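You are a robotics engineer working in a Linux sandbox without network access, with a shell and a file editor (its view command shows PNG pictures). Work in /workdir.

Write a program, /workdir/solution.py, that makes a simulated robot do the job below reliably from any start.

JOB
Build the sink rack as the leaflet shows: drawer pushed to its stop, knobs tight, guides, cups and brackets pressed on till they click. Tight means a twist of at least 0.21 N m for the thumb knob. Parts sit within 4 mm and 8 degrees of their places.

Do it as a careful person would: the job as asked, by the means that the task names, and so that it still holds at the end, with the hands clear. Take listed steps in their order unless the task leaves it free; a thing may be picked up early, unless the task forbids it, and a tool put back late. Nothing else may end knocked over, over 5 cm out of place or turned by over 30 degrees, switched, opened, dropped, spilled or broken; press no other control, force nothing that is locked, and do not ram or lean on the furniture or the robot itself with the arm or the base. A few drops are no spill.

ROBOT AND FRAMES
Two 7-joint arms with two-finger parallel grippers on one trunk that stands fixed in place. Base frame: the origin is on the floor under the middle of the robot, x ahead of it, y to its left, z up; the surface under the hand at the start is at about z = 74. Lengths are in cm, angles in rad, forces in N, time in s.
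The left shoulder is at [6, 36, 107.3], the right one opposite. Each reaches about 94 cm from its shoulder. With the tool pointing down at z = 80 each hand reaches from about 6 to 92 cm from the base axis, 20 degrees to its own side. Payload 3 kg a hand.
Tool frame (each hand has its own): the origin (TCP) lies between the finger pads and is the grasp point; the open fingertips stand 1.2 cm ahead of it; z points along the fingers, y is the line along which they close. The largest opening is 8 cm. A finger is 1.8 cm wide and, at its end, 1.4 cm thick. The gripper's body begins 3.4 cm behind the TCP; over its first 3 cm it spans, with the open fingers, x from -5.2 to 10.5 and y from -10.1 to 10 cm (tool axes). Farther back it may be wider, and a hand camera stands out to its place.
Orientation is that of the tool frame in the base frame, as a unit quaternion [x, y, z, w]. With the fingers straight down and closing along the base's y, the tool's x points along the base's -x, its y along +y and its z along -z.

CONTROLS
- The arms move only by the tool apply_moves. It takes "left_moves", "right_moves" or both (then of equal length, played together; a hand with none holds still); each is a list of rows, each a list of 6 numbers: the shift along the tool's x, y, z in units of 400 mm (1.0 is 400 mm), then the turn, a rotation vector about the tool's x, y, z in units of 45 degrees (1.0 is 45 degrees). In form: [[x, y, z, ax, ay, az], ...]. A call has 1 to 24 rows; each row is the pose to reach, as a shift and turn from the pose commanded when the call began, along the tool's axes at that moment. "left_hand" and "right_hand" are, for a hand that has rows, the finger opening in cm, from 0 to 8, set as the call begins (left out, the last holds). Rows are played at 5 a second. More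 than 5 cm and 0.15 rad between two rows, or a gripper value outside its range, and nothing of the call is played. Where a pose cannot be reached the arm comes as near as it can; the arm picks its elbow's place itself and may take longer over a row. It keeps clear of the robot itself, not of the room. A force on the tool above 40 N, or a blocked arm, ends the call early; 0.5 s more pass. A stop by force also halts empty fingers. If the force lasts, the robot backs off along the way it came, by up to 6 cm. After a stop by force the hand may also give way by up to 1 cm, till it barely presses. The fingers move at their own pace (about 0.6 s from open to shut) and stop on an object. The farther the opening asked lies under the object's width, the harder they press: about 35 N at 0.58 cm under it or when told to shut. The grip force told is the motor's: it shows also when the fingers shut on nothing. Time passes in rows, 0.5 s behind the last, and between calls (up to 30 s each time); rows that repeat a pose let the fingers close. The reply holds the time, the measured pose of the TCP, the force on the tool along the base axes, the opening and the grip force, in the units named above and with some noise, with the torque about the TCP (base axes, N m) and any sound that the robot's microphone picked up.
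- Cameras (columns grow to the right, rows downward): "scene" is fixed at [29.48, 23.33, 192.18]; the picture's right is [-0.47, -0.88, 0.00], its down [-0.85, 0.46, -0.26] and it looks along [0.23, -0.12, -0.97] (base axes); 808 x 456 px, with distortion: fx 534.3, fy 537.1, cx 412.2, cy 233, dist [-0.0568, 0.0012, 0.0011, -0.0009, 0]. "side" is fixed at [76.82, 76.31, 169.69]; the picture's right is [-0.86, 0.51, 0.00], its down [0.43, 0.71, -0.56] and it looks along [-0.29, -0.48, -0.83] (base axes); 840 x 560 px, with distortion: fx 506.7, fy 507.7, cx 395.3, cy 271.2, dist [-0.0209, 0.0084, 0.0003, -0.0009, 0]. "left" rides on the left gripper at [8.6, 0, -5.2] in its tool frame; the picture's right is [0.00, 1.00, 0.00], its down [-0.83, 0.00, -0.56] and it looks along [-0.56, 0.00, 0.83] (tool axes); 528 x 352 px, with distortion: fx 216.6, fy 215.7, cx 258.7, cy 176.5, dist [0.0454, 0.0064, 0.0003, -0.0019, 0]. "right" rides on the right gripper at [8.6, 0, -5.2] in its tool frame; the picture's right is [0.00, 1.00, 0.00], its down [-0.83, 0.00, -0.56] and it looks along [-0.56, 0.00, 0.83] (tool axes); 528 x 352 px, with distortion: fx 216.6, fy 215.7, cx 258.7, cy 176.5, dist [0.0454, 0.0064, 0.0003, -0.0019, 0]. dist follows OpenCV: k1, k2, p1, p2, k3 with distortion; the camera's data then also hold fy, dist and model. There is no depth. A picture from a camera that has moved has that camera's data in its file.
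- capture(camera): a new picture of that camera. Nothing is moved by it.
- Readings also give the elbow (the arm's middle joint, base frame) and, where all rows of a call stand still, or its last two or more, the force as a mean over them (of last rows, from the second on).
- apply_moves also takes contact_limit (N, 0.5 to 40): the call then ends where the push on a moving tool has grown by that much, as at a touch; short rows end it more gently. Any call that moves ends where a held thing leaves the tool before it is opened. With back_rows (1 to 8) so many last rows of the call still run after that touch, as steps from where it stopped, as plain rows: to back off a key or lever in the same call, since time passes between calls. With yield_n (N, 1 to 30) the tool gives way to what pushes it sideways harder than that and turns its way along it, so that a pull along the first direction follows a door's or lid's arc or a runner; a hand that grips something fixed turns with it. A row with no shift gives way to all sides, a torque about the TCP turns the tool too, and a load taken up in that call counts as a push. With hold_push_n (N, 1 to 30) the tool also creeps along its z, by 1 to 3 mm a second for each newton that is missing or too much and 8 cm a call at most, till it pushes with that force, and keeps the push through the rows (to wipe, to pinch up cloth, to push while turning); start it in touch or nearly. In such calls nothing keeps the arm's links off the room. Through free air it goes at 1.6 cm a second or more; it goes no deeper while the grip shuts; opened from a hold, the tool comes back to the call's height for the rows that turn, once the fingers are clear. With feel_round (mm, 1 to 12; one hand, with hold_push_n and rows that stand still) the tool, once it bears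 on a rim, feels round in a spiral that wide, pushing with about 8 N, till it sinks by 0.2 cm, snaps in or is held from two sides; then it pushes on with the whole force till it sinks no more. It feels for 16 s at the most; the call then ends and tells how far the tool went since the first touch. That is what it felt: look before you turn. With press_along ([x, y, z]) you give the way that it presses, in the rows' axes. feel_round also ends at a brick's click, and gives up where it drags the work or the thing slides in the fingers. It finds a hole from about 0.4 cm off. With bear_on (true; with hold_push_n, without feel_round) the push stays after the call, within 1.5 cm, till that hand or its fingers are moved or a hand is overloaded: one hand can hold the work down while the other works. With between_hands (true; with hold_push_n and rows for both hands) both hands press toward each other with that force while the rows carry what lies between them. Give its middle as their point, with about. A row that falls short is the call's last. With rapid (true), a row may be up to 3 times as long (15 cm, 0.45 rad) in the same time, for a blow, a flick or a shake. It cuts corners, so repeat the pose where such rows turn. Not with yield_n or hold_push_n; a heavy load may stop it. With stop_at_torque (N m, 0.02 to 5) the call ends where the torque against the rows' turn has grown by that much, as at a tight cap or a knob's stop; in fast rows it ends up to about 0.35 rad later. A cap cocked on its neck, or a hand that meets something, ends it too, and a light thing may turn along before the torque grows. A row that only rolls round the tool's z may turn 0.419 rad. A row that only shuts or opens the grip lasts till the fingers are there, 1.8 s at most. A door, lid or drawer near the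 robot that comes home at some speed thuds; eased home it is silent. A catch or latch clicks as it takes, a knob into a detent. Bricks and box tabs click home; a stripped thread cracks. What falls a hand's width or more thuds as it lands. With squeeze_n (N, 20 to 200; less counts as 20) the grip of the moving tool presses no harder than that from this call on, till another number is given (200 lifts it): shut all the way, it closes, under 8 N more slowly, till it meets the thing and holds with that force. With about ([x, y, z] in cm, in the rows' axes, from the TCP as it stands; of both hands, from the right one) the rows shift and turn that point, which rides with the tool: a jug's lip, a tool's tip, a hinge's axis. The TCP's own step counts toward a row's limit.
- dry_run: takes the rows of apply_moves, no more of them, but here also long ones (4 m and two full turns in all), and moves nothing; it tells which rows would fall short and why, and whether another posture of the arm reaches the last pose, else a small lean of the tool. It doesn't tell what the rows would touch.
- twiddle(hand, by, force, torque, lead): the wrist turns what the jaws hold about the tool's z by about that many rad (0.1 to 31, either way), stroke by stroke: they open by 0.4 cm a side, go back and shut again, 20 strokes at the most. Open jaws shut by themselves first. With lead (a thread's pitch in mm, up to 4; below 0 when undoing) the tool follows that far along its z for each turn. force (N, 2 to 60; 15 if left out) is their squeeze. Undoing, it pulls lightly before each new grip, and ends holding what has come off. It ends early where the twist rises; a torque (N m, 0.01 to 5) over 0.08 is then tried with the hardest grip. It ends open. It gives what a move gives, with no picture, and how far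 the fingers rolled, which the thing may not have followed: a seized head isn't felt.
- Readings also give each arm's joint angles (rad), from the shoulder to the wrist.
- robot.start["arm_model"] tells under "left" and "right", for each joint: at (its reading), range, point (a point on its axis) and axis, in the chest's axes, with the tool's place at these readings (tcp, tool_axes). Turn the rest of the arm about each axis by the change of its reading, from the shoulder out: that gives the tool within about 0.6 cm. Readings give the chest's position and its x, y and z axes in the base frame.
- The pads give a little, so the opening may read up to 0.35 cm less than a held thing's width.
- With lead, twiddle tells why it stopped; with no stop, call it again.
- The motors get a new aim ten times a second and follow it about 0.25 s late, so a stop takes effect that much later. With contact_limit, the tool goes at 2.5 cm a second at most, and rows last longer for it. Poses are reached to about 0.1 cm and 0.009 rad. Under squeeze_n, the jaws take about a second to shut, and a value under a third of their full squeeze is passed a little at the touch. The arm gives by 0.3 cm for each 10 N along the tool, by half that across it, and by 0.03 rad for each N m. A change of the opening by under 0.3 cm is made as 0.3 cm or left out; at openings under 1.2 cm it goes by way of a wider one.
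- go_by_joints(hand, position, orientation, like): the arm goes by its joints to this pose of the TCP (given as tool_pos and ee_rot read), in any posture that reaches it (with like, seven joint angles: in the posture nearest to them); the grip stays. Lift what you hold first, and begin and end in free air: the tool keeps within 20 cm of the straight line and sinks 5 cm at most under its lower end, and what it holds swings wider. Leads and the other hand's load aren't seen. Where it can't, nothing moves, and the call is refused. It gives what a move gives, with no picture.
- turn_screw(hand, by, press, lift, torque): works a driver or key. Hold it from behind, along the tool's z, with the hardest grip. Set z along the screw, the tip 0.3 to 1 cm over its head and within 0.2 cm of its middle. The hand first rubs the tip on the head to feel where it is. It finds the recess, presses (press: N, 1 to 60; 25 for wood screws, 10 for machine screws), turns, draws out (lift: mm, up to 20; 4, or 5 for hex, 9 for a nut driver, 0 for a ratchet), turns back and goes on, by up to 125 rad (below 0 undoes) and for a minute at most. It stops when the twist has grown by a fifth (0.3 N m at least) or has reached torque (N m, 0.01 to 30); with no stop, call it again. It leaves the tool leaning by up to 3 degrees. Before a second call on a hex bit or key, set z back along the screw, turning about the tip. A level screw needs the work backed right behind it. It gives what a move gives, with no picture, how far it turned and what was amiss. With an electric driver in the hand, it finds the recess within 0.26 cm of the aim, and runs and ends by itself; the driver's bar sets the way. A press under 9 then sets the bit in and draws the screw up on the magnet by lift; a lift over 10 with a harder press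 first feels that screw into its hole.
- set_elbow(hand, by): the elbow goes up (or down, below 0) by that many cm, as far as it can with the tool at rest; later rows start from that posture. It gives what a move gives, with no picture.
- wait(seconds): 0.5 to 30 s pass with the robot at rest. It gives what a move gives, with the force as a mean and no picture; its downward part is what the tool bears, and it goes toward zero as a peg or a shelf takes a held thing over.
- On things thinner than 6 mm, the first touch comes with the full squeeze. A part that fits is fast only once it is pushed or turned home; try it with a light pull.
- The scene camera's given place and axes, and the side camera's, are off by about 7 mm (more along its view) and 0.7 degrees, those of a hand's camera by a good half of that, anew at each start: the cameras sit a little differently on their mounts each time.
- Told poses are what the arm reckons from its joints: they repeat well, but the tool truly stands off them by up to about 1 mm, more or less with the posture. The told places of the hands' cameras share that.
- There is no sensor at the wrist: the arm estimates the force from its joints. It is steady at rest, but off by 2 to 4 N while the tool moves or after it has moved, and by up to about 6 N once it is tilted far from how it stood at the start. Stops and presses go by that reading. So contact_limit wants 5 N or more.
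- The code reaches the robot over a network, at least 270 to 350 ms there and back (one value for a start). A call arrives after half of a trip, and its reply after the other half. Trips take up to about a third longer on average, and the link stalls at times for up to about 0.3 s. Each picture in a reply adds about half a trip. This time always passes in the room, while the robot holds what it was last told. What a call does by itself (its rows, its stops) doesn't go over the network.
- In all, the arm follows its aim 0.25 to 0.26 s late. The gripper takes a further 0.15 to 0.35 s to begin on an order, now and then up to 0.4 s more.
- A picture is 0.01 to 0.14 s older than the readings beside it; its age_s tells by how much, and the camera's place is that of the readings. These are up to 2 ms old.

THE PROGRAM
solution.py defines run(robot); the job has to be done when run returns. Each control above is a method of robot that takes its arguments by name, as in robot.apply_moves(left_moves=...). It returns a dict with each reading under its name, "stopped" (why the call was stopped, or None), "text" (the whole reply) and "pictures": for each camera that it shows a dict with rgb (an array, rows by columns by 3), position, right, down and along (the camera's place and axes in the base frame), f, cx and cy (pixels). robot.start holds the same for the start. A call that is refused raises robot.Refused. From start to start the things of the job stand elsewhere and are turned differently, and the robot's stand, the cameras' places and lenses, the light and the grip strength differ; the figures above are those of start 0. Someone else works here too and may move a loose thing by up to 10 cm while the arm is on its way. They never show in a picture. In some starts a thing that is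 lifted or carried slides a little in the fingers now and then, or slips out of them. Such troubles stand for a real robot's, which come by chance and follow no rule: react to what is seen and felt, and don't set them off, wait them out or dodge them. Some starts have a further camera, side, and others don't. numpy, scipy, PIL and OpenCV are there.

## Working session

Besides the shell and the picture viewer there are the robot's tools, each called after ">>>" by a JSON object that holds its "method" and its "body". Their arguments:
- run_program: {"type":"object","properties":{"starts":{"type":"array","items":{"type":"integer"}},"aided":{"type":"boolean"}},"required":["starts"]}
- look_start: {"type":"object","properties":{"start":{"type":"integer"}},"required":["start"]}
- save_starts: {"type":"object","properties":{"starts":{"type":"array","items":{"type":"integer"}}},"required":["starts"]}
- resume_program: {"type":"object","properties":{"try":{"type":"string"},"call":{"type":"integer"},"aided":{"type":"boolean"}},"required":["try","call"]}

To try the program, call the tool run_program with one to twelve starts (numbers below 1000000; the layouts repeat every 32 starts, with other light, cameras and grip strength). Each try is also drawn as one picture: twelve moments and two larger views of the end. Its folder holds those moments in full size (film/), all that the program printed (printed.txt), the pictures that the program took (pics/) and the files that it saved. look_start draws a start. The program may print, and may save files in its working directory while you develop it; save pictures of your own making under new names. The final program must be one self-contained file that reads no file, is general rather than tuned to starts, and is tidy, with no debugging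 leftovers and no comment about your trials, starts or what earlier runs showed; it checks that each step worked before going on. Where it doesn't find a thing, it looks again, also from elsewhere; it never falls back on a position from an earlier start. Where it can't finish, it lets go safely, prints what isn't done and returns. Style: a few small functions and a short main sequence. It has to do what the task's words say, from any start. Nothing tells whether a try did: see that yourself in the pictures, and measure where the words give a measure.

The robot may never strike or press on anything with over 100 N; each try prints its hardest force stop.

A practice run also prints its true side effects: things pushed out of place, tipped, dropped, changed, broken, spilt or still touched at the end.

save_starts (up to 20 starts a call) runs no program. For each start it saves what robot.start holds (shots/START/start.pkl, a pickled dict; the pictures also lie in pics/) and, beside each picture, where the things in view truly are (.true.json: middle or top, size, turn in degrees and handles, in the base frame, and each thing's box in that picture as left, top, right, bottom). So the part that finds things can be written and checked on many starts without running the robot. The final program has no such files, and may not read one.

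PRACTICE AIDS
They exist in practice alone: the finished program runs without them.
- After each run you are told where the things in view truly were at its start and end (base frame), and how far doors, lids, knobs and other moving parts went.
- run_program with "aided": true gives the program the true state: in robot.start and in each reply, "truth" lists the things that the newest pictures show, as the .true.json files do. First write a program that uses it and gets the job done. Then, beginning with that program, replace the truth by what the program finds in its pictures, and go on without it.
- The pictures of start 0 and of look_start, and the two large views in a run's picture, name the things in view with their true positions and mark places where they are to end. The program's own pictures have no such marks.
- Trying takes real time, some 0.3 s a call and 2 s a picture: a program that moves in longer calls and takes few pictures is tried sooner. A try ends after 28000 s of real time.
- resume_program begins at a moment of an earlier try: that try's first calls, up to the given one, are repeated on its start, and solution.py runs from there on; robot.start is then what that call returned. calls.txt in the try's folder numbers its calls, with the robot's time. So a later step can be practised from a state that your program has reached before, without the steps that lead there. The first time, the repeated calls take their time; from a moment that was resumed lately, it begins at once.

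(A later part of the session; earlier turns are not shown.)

```bash
cd /workdir; wc -l src/*.py dev/*.py
```

```text
   202 src/a_geom.py
   311 src/b_models.py
   287 src/c_motion.py
   435 src/d_vision.py
   117 src/e_look.py
   159 src/f_stock.py
   391 src/g_hold.py
   279 src/h_fit.py
     5 dev/build.py
    19 dev/c1.py
    34 dev/c2.py
    28 dev/cam.py
    11 dev/cmp.py
    15 dev/crop.py
   108 dev/devfit.py
     9 dev/dims.py
    54 dev/dims2.py
    43 dev/dims3.py
    43 dev/e1.py
     7 dev/ed.py
    17 dev/f1.py
    12 dev/f2.py
    19 dev/f3.py
    13 dev/f4.py
    15 dev/f5.py
    25 dev/f6.py
    15 dev/f7.py
    11 dev/f8.py
    65 dev/hooks.py
     7 dev/lg.py
     4 dev/lib.py
    34 dev/m_drag.py
     5 dev/m_stock.py
    17 dev/m_survey.py
    20 dev/m_test.py
    15 dev/m_try.py
    57 dev/models.py
    18 dev/mont.py
    70 dev/off.py
   159 dev/old_geom.py
    12 dev/p1.py
    23 dev/p2.py
    20 dev/p3.py
    10 dev/p4.py
    28 dev/plan.py
     3 dev/sh.py
    38 dev/sim.py
    12 dev/t1.py
    29 dev/t10.py
    12 dev/t11.py
    19 dev/t12.py
    19 dev/t13.py
    16 dev/t14.py
    15 dev/t15.py
    15 dev/t16.py
    12 dev/t17.py
     8 dev/t2.py
    26 dev/t3.py
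     9 dev/t4.py
     6 dev/t5.py
    19 dev/t6.py
    21 dev/t7.py
     8 dev/t8.py
    19 dev/t9.py
    20 dev/top.py
     7 dev/top2.py
    25 dev/why.py
    43 dev/xlib.py
  3649 total
```

```bash
cd /workdir; cat src/a_geom.py src/b_models.py src/c_motion.py
```

```text
"""Builds the sink rack with two arms, guided by the hand cameras.

Every part is found by fitting its model to pictures. A part that lies the wrong way for its place is
passed from hand to hand until one hand has a grip that can fit it. Lengths are in cm; a pose is a
4 x 4 matrix.
"""
import contextlib
import functools
import itertools
from dataclasses import dataclass, field, replace

import cv2
import numpy as np
from scipy.linalg import eigh
from scipy.spatial.transform import Rotation

cv2.setNumThreads(1)
RANDOM = np.random.default_rng(0)
X, Y, Z = np.eye(3)
SAME = np.eye(4)
TABLE = 74.0


class Trouble(Exception):
    """A step did not go as it should."""


class Blocked(Trouble):
    """An arm could not get where it was to go."""


# ------------------------------------------------------------------ geometry

def unit(v):
    return v / (np.linalg.norm(v, axis=-1, keepdims=True) + 1e-12)


def shift(*v):
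    pose = np.eye(4)
    pose[:3, 3] = np.ravel(v)
    return pose


def turn(axis, degrees):
    pose = np.eye(4)
    pose[:3, :3] = cv2.Rodrigues(unit(np.asarray(axis, float)) * np.radians(degrees))[0]
    return pose


def frame(origin, approach, closing):
    """Pose with its z along `approach` and its y toward `closing`."""
    z = unit(np.asarray(approach, float))
    y = unit(closing - np.dot(closing, z) * z)
    pose = shift(origin)
    pose[:3, :3] = np.column_stack([np.cross(y, z), y, z])
    return pose


def inv(pose):
    return np.linalg.inv(pose)


def carry(pose, points):
    """The points as one pose, or each of many poses, carries them."""
    points = np.asarray(points, float)
    origin = pose[..., :3, 3] if points.ndim == 1 else pose[..., None, :3, 3]
    return points @ np.swapaxes(pose[..., :3, :3], -1, -2) + origin


def twist(pose):
    """Shift and rotation vector of a pose."""
    return np.concatenate([pose[..., :3, 3], Rotation.from_matrix(pose[..., :3, :3]).as_rotvec()], axis=-1)


def untwist(six):
    pose = shift(six[:3])
    pose[:3, :3] = cv2.Rodrigues(np.array(six[3:], float))[0]
    return pose


def gap(a, b):
    """Distance and angle (degrees) between two poses."""
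    six = twist(inv(a) @ b)
    return np.linalg.norm(six[:3]), np.degrees(np.linalg.norm(six[3:]))


def raised(pose, height):
    return shift(0, 0, height) @ pose


def backed(pose, distance):
    return pose @ shift(0, 0, -distance)


def spaced(a, b, pitch):
    """Points at the middles of equal steps from a to b."""
    count = max(1, int(round(np.linalg.norm(b - a) / pitch)))
    return a + np.outer((np.arange(count) + 0.5) / count, b - a)


def circle(radius, a=0.0, b=0.0, sides=20):
    angles = np.arange(sides) * 2 * np.pi / sides
    return np.c_[a + radius * np.cos(angles), b + radius * np.sin(angles)]


def oblong(xs, ys):
    return [(xs[0], ys[0]), (xs[1], ys[0]), (xs[1], ys[1]), (xs[0], ys[1])]


def about(middle, half):
    return middle - half, middle + half


def anticlockwise(outline):
    flat = np.array(outline, float)
    return flat if cv2.contourArea(flat.astype(np.float32), oriented=True) > 0 else flat[::-1]


class Prism:
    """A convex outline drawn out along one axis; `curved` marks an outline that stands for a curve."""

    def __init__(self, outline, span, tint=None, axis=2, curved=False):
        flat, up = anticlockwise(outline), np.eye(3)[axis]
        bottom, top = (np.roll(np.c_[flat, np.full(len(flat), level)], axis + 1, axis=1) for level in sorted(span))
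        sides = unit(np.cross(np.roll(bottom, -1, axis=0) - bottom, up))
        self.tint, self.corners = tint, np.vstack([bottom, top])
        self.normals = np.vstack([sides, -up, up])
        self.offsets = np.r_[(sides * bottom).sum(1), -up @ bottom[0], up @ top[0]]
        self.edges = []
        for i, j in zip(range(len(flat)), np.roll(range(len(flat)), -1)):
            self.edges += [(bottom[i], bottom[j], sides[i], -up, False), (top[i], top[j], sides[i], up, False),
                           (bottom[j], top[j], sides[i], sides[j], curved)]


def block(xs, ys, zs, tint=None):
    return Prism(oblong(xs, ys), zs, tint)


def cylinder(radius, span, tint=None, at=(0, 0), axis=2):
    return Prism(circle(radius, *at), span, tint, axis, curved=True)


def walls(xs, ys, zs, thick, tint=None):
    inner = (ys[0] + thick, ys[1] - thick)
    return [block(xs, (ys[0], inner[0]), zs, tint), block(xs, (inner[1], ys[1]), zs, tint),
            block((xs[0], xs[0] + thick), inner, zs, tint), block((xs[1] - thick, xs[1]), inner, zs, tint)]


class Shape:
    """A union of prisms, with points along its edges. `marks` are patches on top: (outline, height, tint)."""

    def __init__(self, pieces, marks=(), pitch=0.3):
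        self.pieces = pieces
        self.corners = np.vstack([piece.corners for piece in pieces])
        self.middle = (self.corners.min(0) + self.corners.max(0)) / 2
        self.radius = np.linalg.norm(self.corners - self.middle, axis=1).max()
        self.normals = np.vstack([piece.normals for piece in pieces])
        self.offsets = np.concatenate([piece.offsets for piece in pieces])
        self.firsts = np.cumsum([0] + [len(piece.offsets) for piece in pieces[:-1]])
        self.patches = [(piece.corners, piece.tint) for piece in pieces if piece.tint]
        edges = [(*edge, edge[2] + edge[3], piece.tint or '', False) for piece in pieces for edge in piece.edges]
        for outline, height, tint in marks:
            ring = np.c_[anticlockwise(outline), np.full(len(outline), height)]
            self.patches.append((ring, tint))
            edges += [(a, b, Z, Z, False, np.cross(b - a, Z), tint, True) for a, b in zip(ring, np.roll(ring, -1, axis=0))]
        self.patch_corners = np.vstack([corners for corners, _ in self.patches])
        self.patch_firsts = np.cumsum([0] + [len(corners) for corners, _ in self.patches])
        runs = [spaced(a, b, pitch) for a, b, *_ in edges]
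        points, edge_of = np.vstack(runs), np.repeat(np.arange(len(edges)), [len(run) for run in runs])
        start, end, face_a, face_b, curved, outward, tint, mark = (np.array(column)[edge_of] for column in zip(*edges))
        along = unit(end - start)
        keep = mark | np.where(curved, self.depth(points + 0.01 * face_a) > 0, self.is_crease(points, along, face_a))
        self.points, self.along, self.face_a, self.face_b, self.curved, self.outward, self.tint, self.mark = (
            column[keep] for column in (points, along, face_a, face_b, curved, unit(outward), tint, mark))

    def depth(self, points):
        """About the distance from the surface, below zero inside."""
        return np.maximum.reduceat(points @ self.normals.T - self.offsets, self.firsts, axis=1).min(1)

    def is_crease(self, points, along, face):
        """Whether the union really has an edge there, not a seam in a flat face or inside it."""
        across = np.cross(along, face)
        angles = (np.arange(24) + 0.5) * np.pi / 12
        inside = sum(self.depth(points + 0.02 * (np.cos(a) * face + np.sin(a) * across)) < 1e-6 for a in angles)
        return (inside != 12) & (inside < 23)

    def hides(self, points, eye, margin=-0.012):
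        """Whether the shape, grown by the margin, lies between each point and the eye."""
        near = points @ self.normals.T - self.offsets - margin
        slope = (eye @ self.normals.T - self.offsets - margin) - near
        crossing = -near / np.where(np.abs(slope) < 1e-9, 1e-9, slope)
        enter = np.maximum.reduceat(np.where(slope < -1e-9, crossing, 0.0), self.firsts, axis=1)
        leave = np.minimum.reduceat(np.where(slope < -1e-9, 1.0, crossing), self.firsts, axis=1)
        return (enter < np.minimum(leave, 1.0)).any(1)

    def seen_from(self, eye):
        """Indices of the edge points that show from the eye, and which of them bound a patch of colour."""
        to_eye = eye - self.points
        front_a, front_b = (to_eye * self.face_a).sum(1) > 0, (to_eye * self.face_b).sum(1) > 0
        index = np.flatnonzero(np.where(self.curved, front_a != front_b, front_a | front_b))
        index = index[~self.hides(self.points[index], eye)]
        return index, ((front_a != front_b) | self.mark)[index]


# ------------------------------------------------------------------ the hand

FINGERTIP, HALF_FINGER, WIDEST = 1.2, 0.9, 8.0
BODY = np.array([[(-2.2, -10.1, -5.0), (2.2, 10.1, -3.4)], [(-3.1, -10.1, -10.3), (3.1, 10.1, -5.0)],
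                 [(3.0, -2.0, -9.5), (10.5, 2.0, -4.8)], [(-5.2, -1.8, -8.8), (-3.0, 1.8, -4.6)],
                 [(-4.4, -4.4, -16.0), (4.4, 4.4, -10.3)]]) + [(-0.5, -0.5, -0.5), (0.5, 0.5, 0.2)]
HAND_BALLS = np.array([(0, y, -7, 4.6) for y in (-7.5, -2.5, 2.5, 7.5)] + [(0, y, -1.3, 2.6) for y in (-3.5, 0, 3.5)]
                      + [(8, 0, -7, 3.4), (0, 0, -13, 5), (0, 0, -21, 6.5)], float)


def hand_boxes(narrow, wide):
    """Lowest and highest corners of the boxes that the hand fills between two openings."""
    steps = [(HALF_FINGER, 1.4, -0.5, FINGERTIP), (1.05, 2.0, -1.7, -0.5), (1.05, 2.7, -3.4, -1.7)]
    fingers = [[(-half, narrow / 2, back), (half, wide / 2 + thick, front)] for half, thick, back, front in steps]
    return np.vstack([fingers, np.sort(np.multiply(fingers, (1, -1, 1)), axis=1), BODY])


def skin(boxes, pitches):
    """Points on the faces of the boxes."""
    points = []
    for (low, high), pitch in zip(boxes, pitches):
        grid = np.array(list(itertools.product(*(np.linspace(a, b, int((b - a) / pitch) + 2) for a, b in zip(low, high)))))
        points.append(grid[((grid == low) | (grid == high)).any(1)])
    return np.vstack(points)


@functools.lru_cache(64)
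def hand_skin(narrow, wide):
    return skin(hand_boxes(narrow, wide), [0.7] * 6 + [1.4] * 4 + [2.5])


def outside(boxes, points):
    """How far the nearest of the points is from the boxes."""
    return np.maximum(boxes[:, None, 0] - points, points - boxes[:, None, 1]).max(2).min()


def box_gaps(boxes, others, poses):
    """Least gap between the boxes and the other boxes, for each pose of these."""
    theirs = poses[:, :3, :3].swapaxes(1, 2)
    mine = np.broadcast_to(np.eye(3), theirs.shape)
    axes = np.concatenate([mine, theirs, unit(np.cross(mine[:, :, None], theirs[:, None])).reshape(-1, 9, 3)], axis=1).swapaxes(1, 2)
    (a, half_a), (b, half_b) = ((some.mean(-2) @ along, np.ptp(some, axis=-2) / 2 @ np.abs(along))
                                for some, along in ((boxes, axes), (others, theirs @ axes)))
    b += poses[:, None, :3, 3] @ axes
    return (np.abs(a[:, :, None] - b[:, None]) - half_a[:, :, None] - half_b[:, None]).max(3).min((1, 2))


def finger_pieces(opening):
    outlines = [[(0, -0.5), (0, 1.2), (1.35, 1.2), (1.65, -0.5)], [(0.8, -0.5), (1.65, -0.5), (2.1, -1.5), (1.1, -1.5)],
                [(1.1, -1.5), (2.1, -1.5), (2.8, -2.8), (2.8, -4.5), (1.6, -4.5)]]
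    return [Prism((np.array(outline) + (opening / 2, 0)) * (side, 1), about(0, half), tint, axis=0)
            for side in (-1, 1) for outline, half, tint in zip(outlines, (0.95, 1.0, 1.05), ('dark', None, None))]


# ------------------------------------------------------------------ the parts

@dataclass(eq=False)
class Grip:
    """Where the tool stands on a part. `fits` marks a grip with which the part can be put in its place. The open fingers
    leave `play` on each side and may stay back by `give`. Grips of one `family` differ only by a turn that leaves the part alike."""
    pose: np.ndarray
    width: float
    cost: float
    fits: bool
    play: float
    give: float
    family: int = 0

    @property
    def opening(self):
        return min(WIDEST, self.width + 2 * self.play)

    def boxes(self):
        """What the hand fills as it comes in along its axis and closes."""
        return hand_boxes(self.width, self.opening) - [[[0, 0, 6], [0, 0, 0]]]


def pinch(tip, approach, closing, width, tilts=(0,), cost=0.0, fits=False, play=0.7, give=0.45):
    """Grips whose fingertips come as far as `tip`: one for each tilt and each side for the camera."""
    grips = []
    for tilt in tilts:
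        lead = FINGERTIP * np.cos(np.radians(tilt)) + HALF_FINGER * abs(np.sin(np.radians(tilt)))
        pose = frame(tip - lead * approach, approach, closing) @ turn(Y, tilt)
        grips += [Grip(pose @ turn(Z, roll), width, cost + abs(tilt) / 40, fits, play, give) for roll in (0, 180)]
    return grips


def leaning(*degrees):
    return (0, *degrees, *(-angle for angle in degrees))


@dataclass(eq=False)
class Kind:
    """A sort of thing. Each of its `cues` is a tint, the points where it may show best and the size of the patch; `rests` are
    the ways it can lie flat and `leans` some ways it can lean; `alike` are the turns that leave it the same, `twins` those
    that leave it nearly so but for some dark `telltales`, and `spin` is the axis about which it is round. `plain` is the merit
    that it has when well seen."""
    name: str
    shape: Shape
    cues: list = ()
    rests: list = field(default_factory=lambda: [SAME])
    leans: list = field(default_factory=list)
    grips: list = field(default_factory=list)
    alike: list = field(default_factory=lambda: [SAME])
    spin: np.ndarray = None
    yaws: range = range(0, 360, 15)
    margin: float = 0.05
    twins: list = ()
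    telltales: list = ()
    plain: float = 0.55

    def levers(self, pose):
        """How far the thing, in that pose, reaches out from each of the room's axes through its middle."""
        corners = (self.shape.corners - self.shape.middle) @ pose[:3, :3].T
        return np.sqrt(((corners ** 2).sum(1, keepdims=True) - corners ** 2).max(0))

    def spread(self, pose):
        """How far off a first guess at its pose may be."""
        loose, levers = bool(self.leans), self.levers(pose)
        return np.r_[[0.4 + 0.05 * self.shape.radius] * 2, 0.3 * loose, [0.12 * loose] * 2, 0.4 / np.sqrt(levers[2] + 3)]

    def slack(self, pose):
        """How far off a good guess may be."""
        turning = np.minimum(0.35 / self.levers(pose), 0.15)
        return np.r_[0.35, 0.35, 0.15, turning[:2] if self.leans else [0.004] * 2, turning[2]]

    def angle(self, pose, other):
        """Degrees between two poses, as far as they can be told apart."""
        if self.spin is None:
            return min(gap(pose @ same, other)[1] for same in self.alike)
        axis = other[:3, :3] @ self.spin
        return np.degrees(np.arccos(np.clip(max((pose @ same)[:3, :3] @ self.spin @ axis for same in self.alike), -1, 1)))

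    def __post_init__(self):
        grips = []
        for (family, grip), same in itertools.product(enumerate(self.grips), self.alike):
            pose = same @ grip.pose
            fresh = all(np.abs(pose - other.pose).max() > 1e-6 for other in grips)
            if fresh and outside(grip.boxes(), carry(inv(pose), self.shape.points)) > -0.04:
                grips.append(replace(grip, pose=pose, family=family))
        self.grips = grips


def turns(axis, count):
    return [turn(axis, 360 * k / count) for k in range(count)]
< truncated lines 350-497 >
..., ROD: 1, KNOB: 4, BRACKET: 2, GUIDE: 2}


@dataclass(eq=False)
class Thing:
    """A thing where it is; `fitted` marks a part of the rack."""
    kind: Kind
    pose: np.ndarray
    fitted: bool = False

    @property
    def middle(self):
        return carry(self.pose, self.kind.shape.middle)


UNSEEN = Thing(Kind('room that may be taken', Shape([block((25, 110), (-70, 85), (0, 15), 'white'),
                                                     block((76, 110), (-35, 50), (0, 26))], pitch=99)), shift(0, 0, TABLE))


# ------------------------------------------------------------------ room to move

class Relief:
    """How high things stand over each spot of the table, as they are and grown sideways."""
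    CELL, CORNER, SIZE = 0.2, np.array([15.0, -80.0]), np.array([520, 880])

    def __init__(self, things, ground):
        self.top = ground.astype(np.float32)
        for thing in things:
            for piece in thing.kind.shape.pieces:
                self.add(piece, thing.pose)
        self.near, self.wide = (cv2.dilate(self.top, np.ones((size, size))) for size in (3, 21))

    def crowding(self):
        """How much stands round each spot."""
        return cv2.GaussianBlur(self.wide - TABLE, (0, 0), 5 / self.CELL)

    def add(self, piece, pose):
        corners = carry(pose, piece.corners)
        cells = (corners[:, :2] - self.CORNER) / self.CELL
        low, high = (np.clip(end, 0, self.SIZE).astype(int) for end in (cells.min(0) - 1, cells.max(0) + 2))
        if (high > low).all():
            covered = np.zeros(high - low, np.uint8)
            cv2.fillConvexPoly(covered, cv2.convexHull(((cells - low)[:, ::-1] * 16).astype(np.int32)), 1, shift=4)
            spots = self.CORNER + (np.argwhere(covered) + low) * self.CELL - pose[:2, 3]
            normals = piece.normals @ pose[:3, :3].T
            up = normals[:, 2] > 0.3
            roof = pose[2, 3] + ((piece.offsets[up] - spots @ normals[up, :2].T) / normals[up, 2]).min(1)
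            window = self.top[low[0]:high[0], low[1]:high[1]]
            window[covered > 0] = np.maximum(window[covered > 0], np.minimum(roof, corners[:, 2].max()))

    @classmethod
    def under(cls, points, layer):
        cells = np.clip(np.rint((points[..., :2] - cls.CORNER) / cls.CELL).astype(int), 0, cls.SIZE - 1)
        return layer[cells[..., 0], cells[..., 1]]

    def headroom(self, points, layer):
        """Least height of each set of points over what lies under them."""
        return (points[..., 2] - self.under(points, layer)).min(-1)


BALL_BOTTOM = np.vstack([-Z] + [np.c_[circle(np.sin(a), sides=10), np.full(10, -np.cos(a))] for a in (0.7, 1.35)])


def undersides(balls):
    points = balls[..., None, :3] + balls[..., None, 3:] * BALL_BOTTOM
    return points.reshape(*balls.shape[:-2], -1, 3)


def apart(balls, others):
    """Least gap between two sets of balls (x, y, z, radius)."""
    a, b = balls[..., :, None, :], others[..., None, :, :]
    return (np.linalg.norm(a[..., :3] - b[..., :3], axis=-1) - a[..., 3] - b[..., 3]).min((-1, -2))


def between(start, goal, step=4.7, long_way=False):
    """Poses on the straight way to the goal; `long_way` rolls the other way round the tool's axis."""
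    change = inv(start) @ goal
    x, y, z, w = Rotation.from_matrix(change[:3, :3]).as_quat()
    roll = (np.degrees(2 * np.arctan2(z, w)) + 180) % 360 - 180
    swing = twist(change @ turn(Z, -roll))[3:]
    roll -= 360 * np.sign(roll) * long_way
    angle = np.hypot(np.linalg.norm(swing), np.radians(roll))
    count = int(max(np.linalg.norm(change[:3, 3]) / step, angle / 0.14)) + 1
    return [start @ untwist(np.r_[change[:3, 3], swing] * t) @ turn(Z, roll * t) for t in np.arange(1, count + 1) / count]


def arch(heights):
    """The lowest line without dips that stays over the heights."""
    line = np.array(heights, float)
    for i, j in itertools.combinations(range(len(line)), 2):
        line[i:j + 1] = np.maximum(line[i:j + 1], np.linspace(heights[i], heights[j], j - i + 1))
    return line


# ------------------------------------------------------------------ the arms

DOWN = frame((0, 0, 0), -Z, Y)
EASY_POSTURE = np.array([0, 0.2, 0, 1.9, 0, 1.0, 0])
POSTURE_PULL = np.array([0, 0, 0.25, 0, 0.08, 0, 0])


class Arm:
    """One arm: its readings, its kinematics and what it holds (`load`, by `grip`, at `hold` in the tool's frame)."""

    def __init__(self, shop, side):
        self.shop, self.side, self.load, self.grip, self.hold = shop, side, None, None, SAME
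        start = shop.robot.start
        model, chest = start['arm_model'][side], np.array(start['chest axes'])
        self.at, self.home, self.limits = self.joints, self.pose, np.array(model['range'])
        self.limits[3, 0], self.limits[5] = 0.5, (-0.1, 3.0)
        self.axes, self.pivots = np.array(model['axis']) @ chest, np.array(model['point']) @ chest + start['chest position']
        self.screws = np.zeros((7, 4, 4))
        self.screws[:, :3, :3] = np.cross(np.eye(3), unit(self.axes)[:, None])
        self.screws[:, :3, 3] = np.cross(self.pivots, unit(self.axes))
        self.camera_fix = SAME

    def reading(self, name):
        return np.array(self.shop.readings[f'{self.side}_{name}'], float)

    @property
    def joints(self):
        return self.reading('joint angles')

    @property
    def width(self):
        return float(self.reading('width'))

    @property
    def pose(self):
        pose = shift(self.reading('tool_pos'))
        pose[:3, :3] = Rotation.from_quat(self.reading('ee_rot')).as_matrix()
        return pose

    @property
    def other(self):
        return next(arm for arm in self.shop.arms if arm is not self)

    def chain(self, joints):
        """Tool poses, and the joints' pivots and axes, for many postures."""
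        angles = (joints - self.at)[:, :, None, None]
        steps = SAME + np.sin(angles) * self.screws + (1 - np.cos(angles)) * (self.screws @ self.screws)
        links = np.stack(list(itertools.accumulate(steps.swapaxes(0, 1), np.matmul)), axis=1)
        pivots, axes = (np.einsum('nkij,kj->nki', links[..., :3, :3], v) for v in (self.pivots, self.axes))
        return links[:, 6] @ self.home, pivots + links[..., :3, 3], axes

    def approach(self, joints, goals, pull):
        """One step of the postures toward the goals, and how far off they were."""
        tools, pivots, axes = self.chain(joints)
        turning = Rotation.from_matrix(goals[:, :3, :3] @ tools[:, :3, :3].swapaxes(1, 2)).as_rotvec()
        miss = np.c_[(goals - tools)[:, :3, 3] / 40, turning]
        size = np.linalg.norm(miss, axis=1, keepdims=True)
        lever = np.concatenate([np.cross(axes, tools[:, None, :3, 3] - pivots) / 40, axes], axis=2)
        cramp = np.maximum(0, self.limits[:, 0] + 0.4 - joints) - np.maximum(0, joints - self.limits[:, 1] + 0.4)
        drift = pull * (0.3 * cramp - POSTURE_PULL * joints)
        wanted = miss * np.minimum(1, 0.6 / (size + 1e-9)) - np.einsum('nki,nk->ni', lever, drift)
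        step = lever @ np.linalg.solve(lever.swapaxes(1, 2) @ lever + 2e-3 * np.eye(6), wanted[..., None])
        return joints + drift + step[..., 0], size[:, 0] * 40

    def strain(self, joints):
        """A cost for postures near the ends of the joints' travel or with a twisted arm."""
        margin = np.minimum(joints - self.limits[:, 0], self.limits[:, 1] - joints)
        cost = 8 * (np.maximum(0, 0.5 - margin) ** 2).sum(1) + 0.25 * joints[:, 4] ** 2 + 0.25 * joints[:, 2] ** 2
        return np.where(margin.min(1) > 0.08, cost, np.inf)

    def postures(self, goals):
        """A posture for each goal and its strain, endless where the goal is out of reach."""
        joints, roll = np.tile(EASY_POSTURE, (len(goals), 1)), self.limits[6].mean()
        for pull in [1] * 16 + [0] * 5:
            joints, miss = self.approach(joints, goals, pull)
            joints[:, :6] = np.clip(joints[:, :6], *self.limits[:6].T)
            joints[:, 6] = (joints[:, 6] - roll + np.pi) % (2 * np.pi) + roll - np.pi
        return joints, np.where(miss < 0.3, self.strain(joints), np.inf)

    def follow(self, poses):
        """The postures along a way from where the arm is, and the worst miss on it."""
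        joints, postures, worst = self.joints[None], [], 0
        for pose in poses:
            for pull in (0.5, 0, 0):
                joints, miss = self.approach(joints, pose[None], pull)
                joints = np.clip(joints, *self.limits.T)
            postures.append(joints[0])
            worst = max(worst, miss[0])
        return np.array(postures), worst

    def balls(self, joints=None):
        """Balls that cover the arm (the first six) and its hand, for each posture."""
        tools, pivots, axes = self.chain(self.joints[None] if joints is None else joints)
        wrist, elbow = pivots[:, 5], pivots[:, 3]
        centres = [wrist + 6 * axes[:, 5], wrist - 6 * axes[:, 5], 0.7 * wrist + 0.3 * elbow, 0.4 * wrist + 0.6 * elbow,
                   elbow, (elbow + pivots[:, 0]) / 2]
        centres = np.concatenate([np.stack(centres, axis=1), carry(tools, HAND_BALLS[:, :3])], axis=1)
        radii = np.r_[6, 6, 8.5, 8.5, 9, 9, HAND_BALLS[:, 3]]
        return np.concatenate([centres, np.broadcast_to(radii[:, None], (*centres.shape[:2], 1))], axis=2)

    def boxes(self):
        """Boxes that cover the hand and its load, in the tool's frame."""
        if not self.load:
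            return hand_boxes(0, WIDEST)
        corners = carry(self.hold, self.load.kind.shape.corners)
        return np.vstack([hand_boxes(self.width, self.width), [[corners.min(0), corners.max(0)]]])

    def arm_gaps(self, joints, others):
        """Least gap between this arm and the other, but for that between the hands, for each pair of postures."""
        mine, theirs = self.balls(joints), self.other.balls(others)
        return np.minimum(apart(mine[:, :6], theirs), apart(mine, theirs[:, :6]))

    def gaps(self, joints):
        """How near this arm comes to the other in each of the postures."""
        hands = box_gaps(self.boxes(), self.other.boxes(), inv(self.chain(joints)[0]) @ self.other.pose)
        return np.minimum(hands, self.arm_gaps(joints, self.other.joints[None]))

    def costs(self, goals, relief):
        """Strain of each goal, endless where the arm cannot take it or would touch things; and the postures."""
        joints, strain = self.postures(goals)
        return np.where(relief.headroom(undersides(self.balls(joints)[:, :6]), relief.wide) > 0, strain, np.inf), joints

    def outline(self):
        """Points of the hand and its load, in the tool's frame."""
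        opening = round(self.width, 1)
        load = [carry(self.hold, self.load.kind.shape.points[::3])] if self.load else []
        return np.vstack([hand_skin(opening, opening), *load])

    def play(self, poses, opening=None, **options):
        """Moves through the poses; returns the last reply."""
        if opening is not None:
            options[f'{self.side}_hand'] = float(np.clip(opening, 0, WIDEST))
        for first in range(0, len(poses), 21):
            rows = twist(inv(self.pose) @ np.array(poses[first:first + 21])) / np.repeat([40, np.pi / 4], 3)
            reply = self.shop.call('apply_moves', **{f'{self.side}_moves': rows.tolist()}, **options)
            if reply['stopped']:
                break
        return reply

    def slide(self, goal, step=2.5, **options):
        """Moves straight to the goal through free air."""
        stopped = self.play(between(self.pose, goal, step), **options)['stopped']
        if stopped:
            raise Blocked(f'the {self.side} arm was stopped: {stopped}')

    def withdraw(self, distance):
        """Draws the hand back along its axis, slowly at first."""
        start = self.pose
        self.slide(backed(start, 3), 0.8)
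        self.slide(backed(start, distance), 3.5)

    def route(self, goal, relief, long_way):
        """Poses that go up, over whatever is in the way, and down to the goal."""
        start = self.pose
        level = np.array([start] + between(start, goal, 3.5, long_way))
        heights = level[:, 2, 3] + np.maximum(0, 1.5 - relief.headroom(carry(level, self.outline()), relief.wide))
        for _ in range(2):
            level[:, 2, 3] = arch(heights)
            joints, miss = self.follow(level)
            room = relief.headroom(undersides(self.balls(joints)[:, :6]), relief.wide)
            heights = level[:, 2, 3] + np.maximum(0, 1 - room)
            if room.min() > 0:
                break
        level[:, 2, 3] = arch(heights)
        poses = between(start, level[0], 3.5) + [level[0]] if level[0, 2, 3] > start[2, 3] + 0.2 else []
        poses += [pose for a, b in zip(level, level[1:]) for pose in between(a, b)]
        poses += [level[-1]] + between(level[-1], goal, 2.5) if level[-1, 2, 3] > goal[2, 3] + 0.01 else []
        return poses, joints, miss

    def travel(self, goal, opening=None, clearance=3.0):
        """Takes the tool to the goal, clear of the things and of the other arm."""
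        relief = self.shop.relief()
        poses, joints, miss = self.route(goal, relief, False)
        if miss > 1:
            poses, joints, miss = min((poses, joints, miss), self.route(goal, relief, True), key=lambda way: way[2])
        if self.gaps(joints).min() < min(clearance, self.gaps(self.joints[None])[0] - 0.5):
            if clearance < 1 or self.other.load or gap(self.other.pose, self.other.rest)[0] < 5:
                raise Blocked('the other arm is in the way')
            self.other.park()
            return self.travel(goal, opening, clearance)
        if miss > 3 or abs(self.joints[2]) > 1.4 and not (self.load or self.other.load):
            self.play([self.pose], opening)
            self.swing_to(goal)
        else:
            stopped = self.play(poses + poses[-1:], opening)['stopped']
            if stopped:
                raise Blocked(f'the {self.side} arm was stopped: {stopped}')
        distance, angle = gap(self.pose, goal)
        if distance > 1 or angle > 3:
            self.swing_to(goal)

    def swing_to(self, goal):
        """Reaches the goal in a fresh posture by way of the joints, high over the table."""
        if gap(self.other.pose, self.other.rest)[0] > 5 and not self.other.load:
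            self.other.park()
        high, above = (raised(pose, max(0, 116 - pose[2, 3])) for pose in (self.pose, goal))
        self.slide(high, 4.5)
        self.shop.call('go_by_joints', hand=self.side, position=above[:3, 3].tolist(), like=self.postures(goal[None])[0][0].tolist(),
                       orientation=Rotation.from_matrix(above[:3, :3]).as_quat().tolist())
        self.slide(goal, 4)
        if gap(self.pose, goal)[0] > 1:
            raise Blocked(f'the {self.side} arm falls short')

    @property
    def rest(self):
        return shift(40, self.pivots[0, 1] * 1.45, 112) @ DOWN

    def park(self):
        self.travel(self.rest, clearance=0.5)
```

```bash
cd /workdir; sed -n 145,311p src/b_models.py | head -170
```

```text
def turns(axis, count):
    return [turn(axis, 360 * k / count) for k in range(count)]


SIDES = (-1, 1)
PLATE_TOP, POST_LENGTH, SHELF_FLOOR, SHELF_TOP, SHELF_WALL = 1.38, 12.5, 0.4, 2.85, 7.1
STUDS = [(11.0 * u, 5.5 * v) for v in (1, -1) for u in SIDES]
RACK_MIDDLE, GUIDE_SPAN, BRACKET_SPAN, CUP_SPAN = -0.1, 8.9, 5.88, 4.22


def base_kind():
    pieces = [block(about(0, 12.6), about(0, 8.1), (0, PLATE_TOP), 'white'),
              block(about(0, 5.95), (7.54, 8.1), (PLATE_TOP, 2.7), 'dark')]
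    for u, v in STUDS:
        pieces += walls(about(u, 1.2), about(v + RACK_MIDDLE, 1.2), (PLATE_TOP, 3.77), 0.3, 'white')
    holes = [(circle(0.33, u * GUIDE_SPAN, RACK_MIDDLE + v * 2.6, 12), PLATE_TOP, 'dark') for u in SIDES for v in SIDES]
    return Kind('base', Shape(pieces, holes), [('white', (0, 0, 1.2), 18), ('dark', (0, 7.8, 2.2), 3)], plain=0.46)


def guide_kind():
    pieces = [block(about(0, 0.5), about(0, 3.8), (0, 2), 'dark')]
    pieces += [cylinder(0.29, (-0.78, 0), 'dark', (0, v * 2.6)) for v in SIDES]
    grips = pinch((0, 0, 0.25), -Z, X, 1, leaning(15, 30), fits=True) + pinch((0, 0, 1.1), -Z, X, 1, leaning(20), 1, True)
    grips += pinch((0, 2.3, 0.25), -Z, X, 1, leaning(20), 0.6, give=1.1) + pinch((0, 0, 1.7), Z, X, 1, cost=0.6, give=1.1)
    for v in (-1.1, 0, 1.1):
        grips += pinch((-0.3, v, 1), -X, Z, 2, leaning(15, 30), give=0.5)
    grips += pinch((0, 2.1, 1), -Y, X, 1, leaning(25)) + pinch((-0.3, 0, 1), -X, Y, 7.6, leaning(15, 30), 5)
    rests = [turn(Y, 90), SAME, turn(Y, 180)]
    leans = [turn(Y, 90) @ turn(Z, side * 12) for side in SIDES] + [turn(Y, 110), turn(Y, 70)]
    return Kind('guide', Shape(pieces, pitch=0.2), [('dark', [(0, 0, 1), (0, 2.4, 1)], 3.5)], rests, leans, grips, turns(Z, 2),
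                twins=[shift(Z) @ roll @ shift(-Z) for roll in turns(Y, 4)[1:]], telltales=[(0, v * 2.6, -0.45) for v in SIDES], plain=0.63)


def drawer_kind():
    pieces = walls(about(0, 8.25), about(0, 6.5), (0, 6), 0.25, 'beige')
    pieces += [block(about(0, 8), about(0, 6.25), (0, 0.3), 'beige'), block(about(0, 2), (-8.1, -6.5), (3.4, 4.7), 'dark')]
    grips = pinch((0, 6.38, 3.9), -Z, Y, 0.25, leaning(15, 30), fits=True, play=1.0)
    for u in SIDES:
        grips += pinch((u * 8.13, 0, 3.9), -Z, X, 0.25, leaning(15, 30), 0.3, True, 1.0)
        grips += pinch((u * 3.5, -6.38, 3.9), -Z, Y, 0.25, leaning(15), 1.5, True, 1.0)
    return Kind('drawer', Shape(pieces, pitch=0.5), [('beige', (0, 0, 3), 13)], grips=grips, twins=[turn(Z, 180)],
                telltales=[(u, -7.6, 4.05) for u in SIDES], plain=0.5)


def post_kind():
    pieces = [block(about(0, 0.8), about(0, 0.8), (0, POST_LENGTH), 'wood'), cylinder(0.28, (POST_LENGTH, 14.1))]
    grips = pinch((0, 0, 10.7), -Z, Y, 1.6, leaning(15, 30), fits=True)
    for height in (3, 6.2):
        grips += pinch((-0.65, 0, height), -X, Y, 1.6, leaning(20), 0.3)
    return Kind('post', Shape(pieces), [('wood', (0, 0, 7), 2)], [SAME, turn(Y, 90)], [turn(Y, 80)], grips, turns(Z, 4),
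                twins=turns(Z, 16)[1:4])


def shelf_kind():
    pieces = [block(about(0, 12.5), about(0, 7.3), (0, SHELF_FLOOR), 'white')]
    pieces += walls(about(0, 8.64), about(0, 7.3), (SHELF_FLOOR, SHELF_TOP), 0.39, 'white')
    pieces += [block(about(0, 4), (-7.33, -7.3), (0.62, 2.2), 'green')]
    for v, span, half in ((-SHELF_WALL, BRACKET_SPAN, 1.14), (SHELF_WALL, CUP_SPAN, 2.26)):
        pieces += [block(about(a * span + b * half, 0.12), about(v, 0.2), (SHELF_TOP, 3.16), 'dark') for a in SIDES for b in SIDES]
    marks = [(oblong(about(0, 4), (-6.5, -4.5)), SHELF_FLOOR, 'green')]
    marks += [(circle(0.47, u, v, 12), SHELF_FLOOR, 'dark') for u, v in STUDS]
    grips = []
    for side in SIDES:
        grips += pinch((0, side * SHELF_WALL, 0.8), -Z, Y, 0.39, leaning(15, 30), fits=True, play=0.9)
        grips += pinch((side * 8.45, 0, 0.8), -Z, X, 0.39, leaning(15, 30), 0.8, True, 0.9)
    return Kind('shelf', Shape(pieces, marks), [('green', (0, -5.5, SHELF_FLOOR), 4)], grips=grips, plain=0.38)


def knob_kind():
    pieces = [cylinder(0.8, (0, 2.2), 'brass'), cylinder(1.4, (2.2, 3.76), 'dark')]
    grips = pinch((0, 0, 2.3), -Z, Y, 2.8, fits=True) + pinch((-0.95, 0, 3.1), -X, Y, 2.8, leaning(15, 30), give=0.85)
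    grips += pinch((-0.95, 0, 1.05), -X, Y, 1.6, leaning(15, 30), 0.2, give=0.85) + pinch((0, 0, 1.6), Z, Y, 1.6, cost=0.2)
    grips += pinch((-0.95, 0, 1.88), -X, Z, 3.76, leaning(22), 1.5, give=0.85)
    rests, leans = ([turn(Y, tilt) for tilt in tilts] for tilts in ((90, 0, 180), (76, 64, 103)))
    cues = [('brass', (0, 0, 1.1), 2), ('dark', (0, 0, 3.5), 3)]
    return Kind('knob', Shape(pieces, pitch=0.2), cues, rests, leans, grips, turns(Z, 16), Z)


def hook(half, tint):
    """The cap and the lip that go over a wall of the shelf; the lip lies toward -y."""
    lip = [(-0.22, 0), (-0.55, 0), (-0.55, -1.2), (-0.5, -1.2), (-0.22, -0.95)]
    return [block(about(0, half), about(0, 0.55), (0, 1), tint), Prism(lip, about(0, half), tint, axis=0)]


def bracket_kind():
    leg = [(0.22, 0), (0.55, 0), (0.55, -2.4), (0.5, -2.4), (0.22, -2.15)]
    arm = [[(0.55, -2.4), (0.55, -0.4), (2.05, -0.4), (2.2, -0.55), (2.2, -2.4)], oblong((2.2, 3.3), (-2.4, -1.8)),
           [(3.75, -2.4), (3.75, -0.4), (3.45, -0.4), (3.3, -0.55), (3.3, -2.4)]]
    pieces = hook(0.9, 'orange') + [Prism(leg, about(0, 0.9), 'orange', axis=0)]
    pieces += [Prism(outline, about(0, 0.6), 'orange', axis=0) for outline in arm]
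    grips = pinch((0, 0, -0.2), -Z, Y, 1.1, leaning(15, 30), fits=True) + pinch((0, 2.0, -2.0), -Z, X, 1.2, leaning(20), 0.5)
    grips += pinch((0, 2.1, -0.75), Z, X, 1.2, leaning(20, 40)) + pinch((0, 1.2, -1.6), -Y, X, 1.2, leaning(20), 0.2)
    for side in SIDES:
        grips += pinch((side * 0.45, 0, 0.8), side * X, Y, 1.1, leaning(15, 30), give=0.9)
        grips += pinch((side * 0.3, 1.6, -0.8), side * X, Y, 4.3, leaning(15, 30), 1, give=0.6)
        grips += pinch((side * 0.45, 1.8, -1.4), side * X, Z, 2, leaning(15, 30), 0.5, give=0.7)
    rests, leans = ([turn(Y, side * tilt) @ turn(Z, side * -5.6) for side in SIDES for tilt in tilts] for tilts in ((90,), (105, 75)))
    rests += [SAME, turn(X, 90), turn(X, -90), turn(X, 203)]
    return Kind('bracket', Shape(pieces, pitch=0.15), [('orange', (0, 1.1, -1), 3.5)], rests, leans, grips)


def cup_kind():
    pieces = hook(2.0, 'green') + [block(about(0, 2.5), ys, (-6, 0), 'green') for ys in ((0.22, 0.5), (4.57, 4.85))]
    pieces += [Prism([(u * 2.8, 0.52), (u * 2.5, 0.22), (u * 2.5, 4.85), (u * 2.8, 4.55)], (-6, 0), 'green') for u in SIDES]
    pieces += [block(about(0, 2.5), (0.5, 4.57), (-6, -5.7), 'green')]
    grips = pinch((0, 0, -0.6), -Z, Y, 1.1, leaning(15, 30), fits=True) + pinch((0, 2.9, -2.2), -Z, X, 5.6, leaning(20), 0.5, give=1)
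    grips += pinch((0, 2.5, -3.8), Z, X, 5.6, leaning(25), 0.2) + pinch((0, 2.53, -3.8), Z, Y, 4.63, leaning(25), 0.2)
    for side in SIDES:
        grips += pinch((0, 2.53 + side * 0.1, -4.3), side * Y, X, 5.6, leaning(15, 30), give=1.2)
        grips += pinch((-side * 0.4, 2.53, -4.3), side * X, Y, 4.63, leaning(15, 30), give=1.5)
    rests = [SAME, turn(X, 81), turn(X, -90), turn(Y, 90), turn(Y, -90)]
    return Kind('cup', Shape(pieces), [('green', (0, 2.4, -3), 6)], rests, [turn(X, 193)], grips)


def rod_kind():
    pieces = [cylinder(0.48, about(0, 6.8), 'brass', axis=0)]
    pieces += [cylinder(0.72, (side * 6.8, side * 7.65), 'brass', axis=0) for side in SIDES]
    grips = pinch((0, 0, -0.5), -Z, Y, 0.96, leaning(20), fits=True, give=0.6)
    grips += pinch((2.6, 0, -0.5), -Z, Y, 0.96, leaning(20), 0.6, True, give=0.6)
    return Kind('rod', Shape(pieces), [('brass', [(0, 0, 0), (3, 0, 0), (6, 0, 0)], 3.5)], [SAME], [turn(Y, 8), turn(Y, 16)], grips,
                [a @ b for a in turns(X, 24) for b in turns(Z, 2)], X, range(0, 360, 10))


def tray_kind(fixtures):
    pieces = [block(about(0, 13.17), about(0, 15.67), (0, 0.4), 'grey'), *walls(about(0, 13.5), about(0, 16), (0, 1.05), 0.33, 'grey')]
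    pieces += [block(about(u, a), about(v, b), (0.4, top), 'grey') for u, v, a, b, top in fixtures]
    return Kind('tray', Shape(pieces, pitch=0.6), margin=0, plain=0.4)


def leaflet_kind():
    drawings = [(u, v, 1.5, 1.0) for u, v in ((5, 24), (-15, 13.5), (-5, 13.5), (5, 13.5), (15, 13.5), (-10, 5))]
    marks = [(oblong(about(u, a), about(v, b)), 0, 'beige') for u, v, a, b in drawings]
    marks += [(oblong((7.8, 12.2), (8, 9)), 0, 'green')]
    return Kind('leaflet', Shape([block(about(0, 21), (0.5, 31), (-0.5, 0), 'white')], marks, 1.0), rests=[turn(X, 61)])


@functools.lru_cache(16)
def hand_kind(opening):
    body = [block(*zip(low, high)) for low, high in BODY]
    return Kind('hand', Shape(finger_pieces(opening) + body, pitch=99), margin=0.25)


BASE, GUIDE, DRAWER, POST, SHELF = base_kind(), guide_kind(), drawer_kind(), post_kind(), shelf_kind()
KNOB, BRACKET, CUP, ROD, LEAFLET = knob_kind(), bracket_kind(), cup_kind(), rod_kind(), leaflet_kind()
DRAWER_TRAY = tray_kind([(7.5, -6.8, 4.5, 0.2, 3.15), (10, 0.45, 0.92, 0.9, 1.9), (10, 10.4, 0.92, 0.9, 1.9),
                         (-5, -13.1, 0.3, 1, 1.8), (5, -13.1, 0.3, 1, 1.8)])
SHELF_TRAY = tray_kind([(u * 3.2, -4.97, 1.25, 1.25, 2) for u in (-3, -1, 1, 3)]
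                       + [(u * 3.3, -11.55, 0.22, 0.22, 1.2) for u in (-3, -1, 1, 3)])
FLOORS = {DRAWER_TRAY: 0.4, SHELF_TRAY: 0.4, BASE: PLATE_TOP, DRAWER: 0.3, SHELF: SHELF_FLOOR}
COUNTS = {BASE: 1, DRAWER: 1, SHELF: 1, POST: 4, CUP: 2, ROD: 1, KNOB: 4, BRACKET: 2, GUIDE: 2}


@dataclass(eq=False)
class Thing:
    """A thing where it is; `fitted` marks a part of the rack."""
    kind: Kind
    pose: np.ndarray
    fitted: bool = False

    @property
    def middle(self):
        return carry(self.pose, self.kind.shape.middle)


UNSEEN = Thing(Kind('room that may be taken', Shape([block((25, 110), (-70, 85), (0, 15), 'white'),
                                                     block((76, 110), (-35, 50), (0, 26))], pitch=99)), shift(0, 0, TABLE))
```

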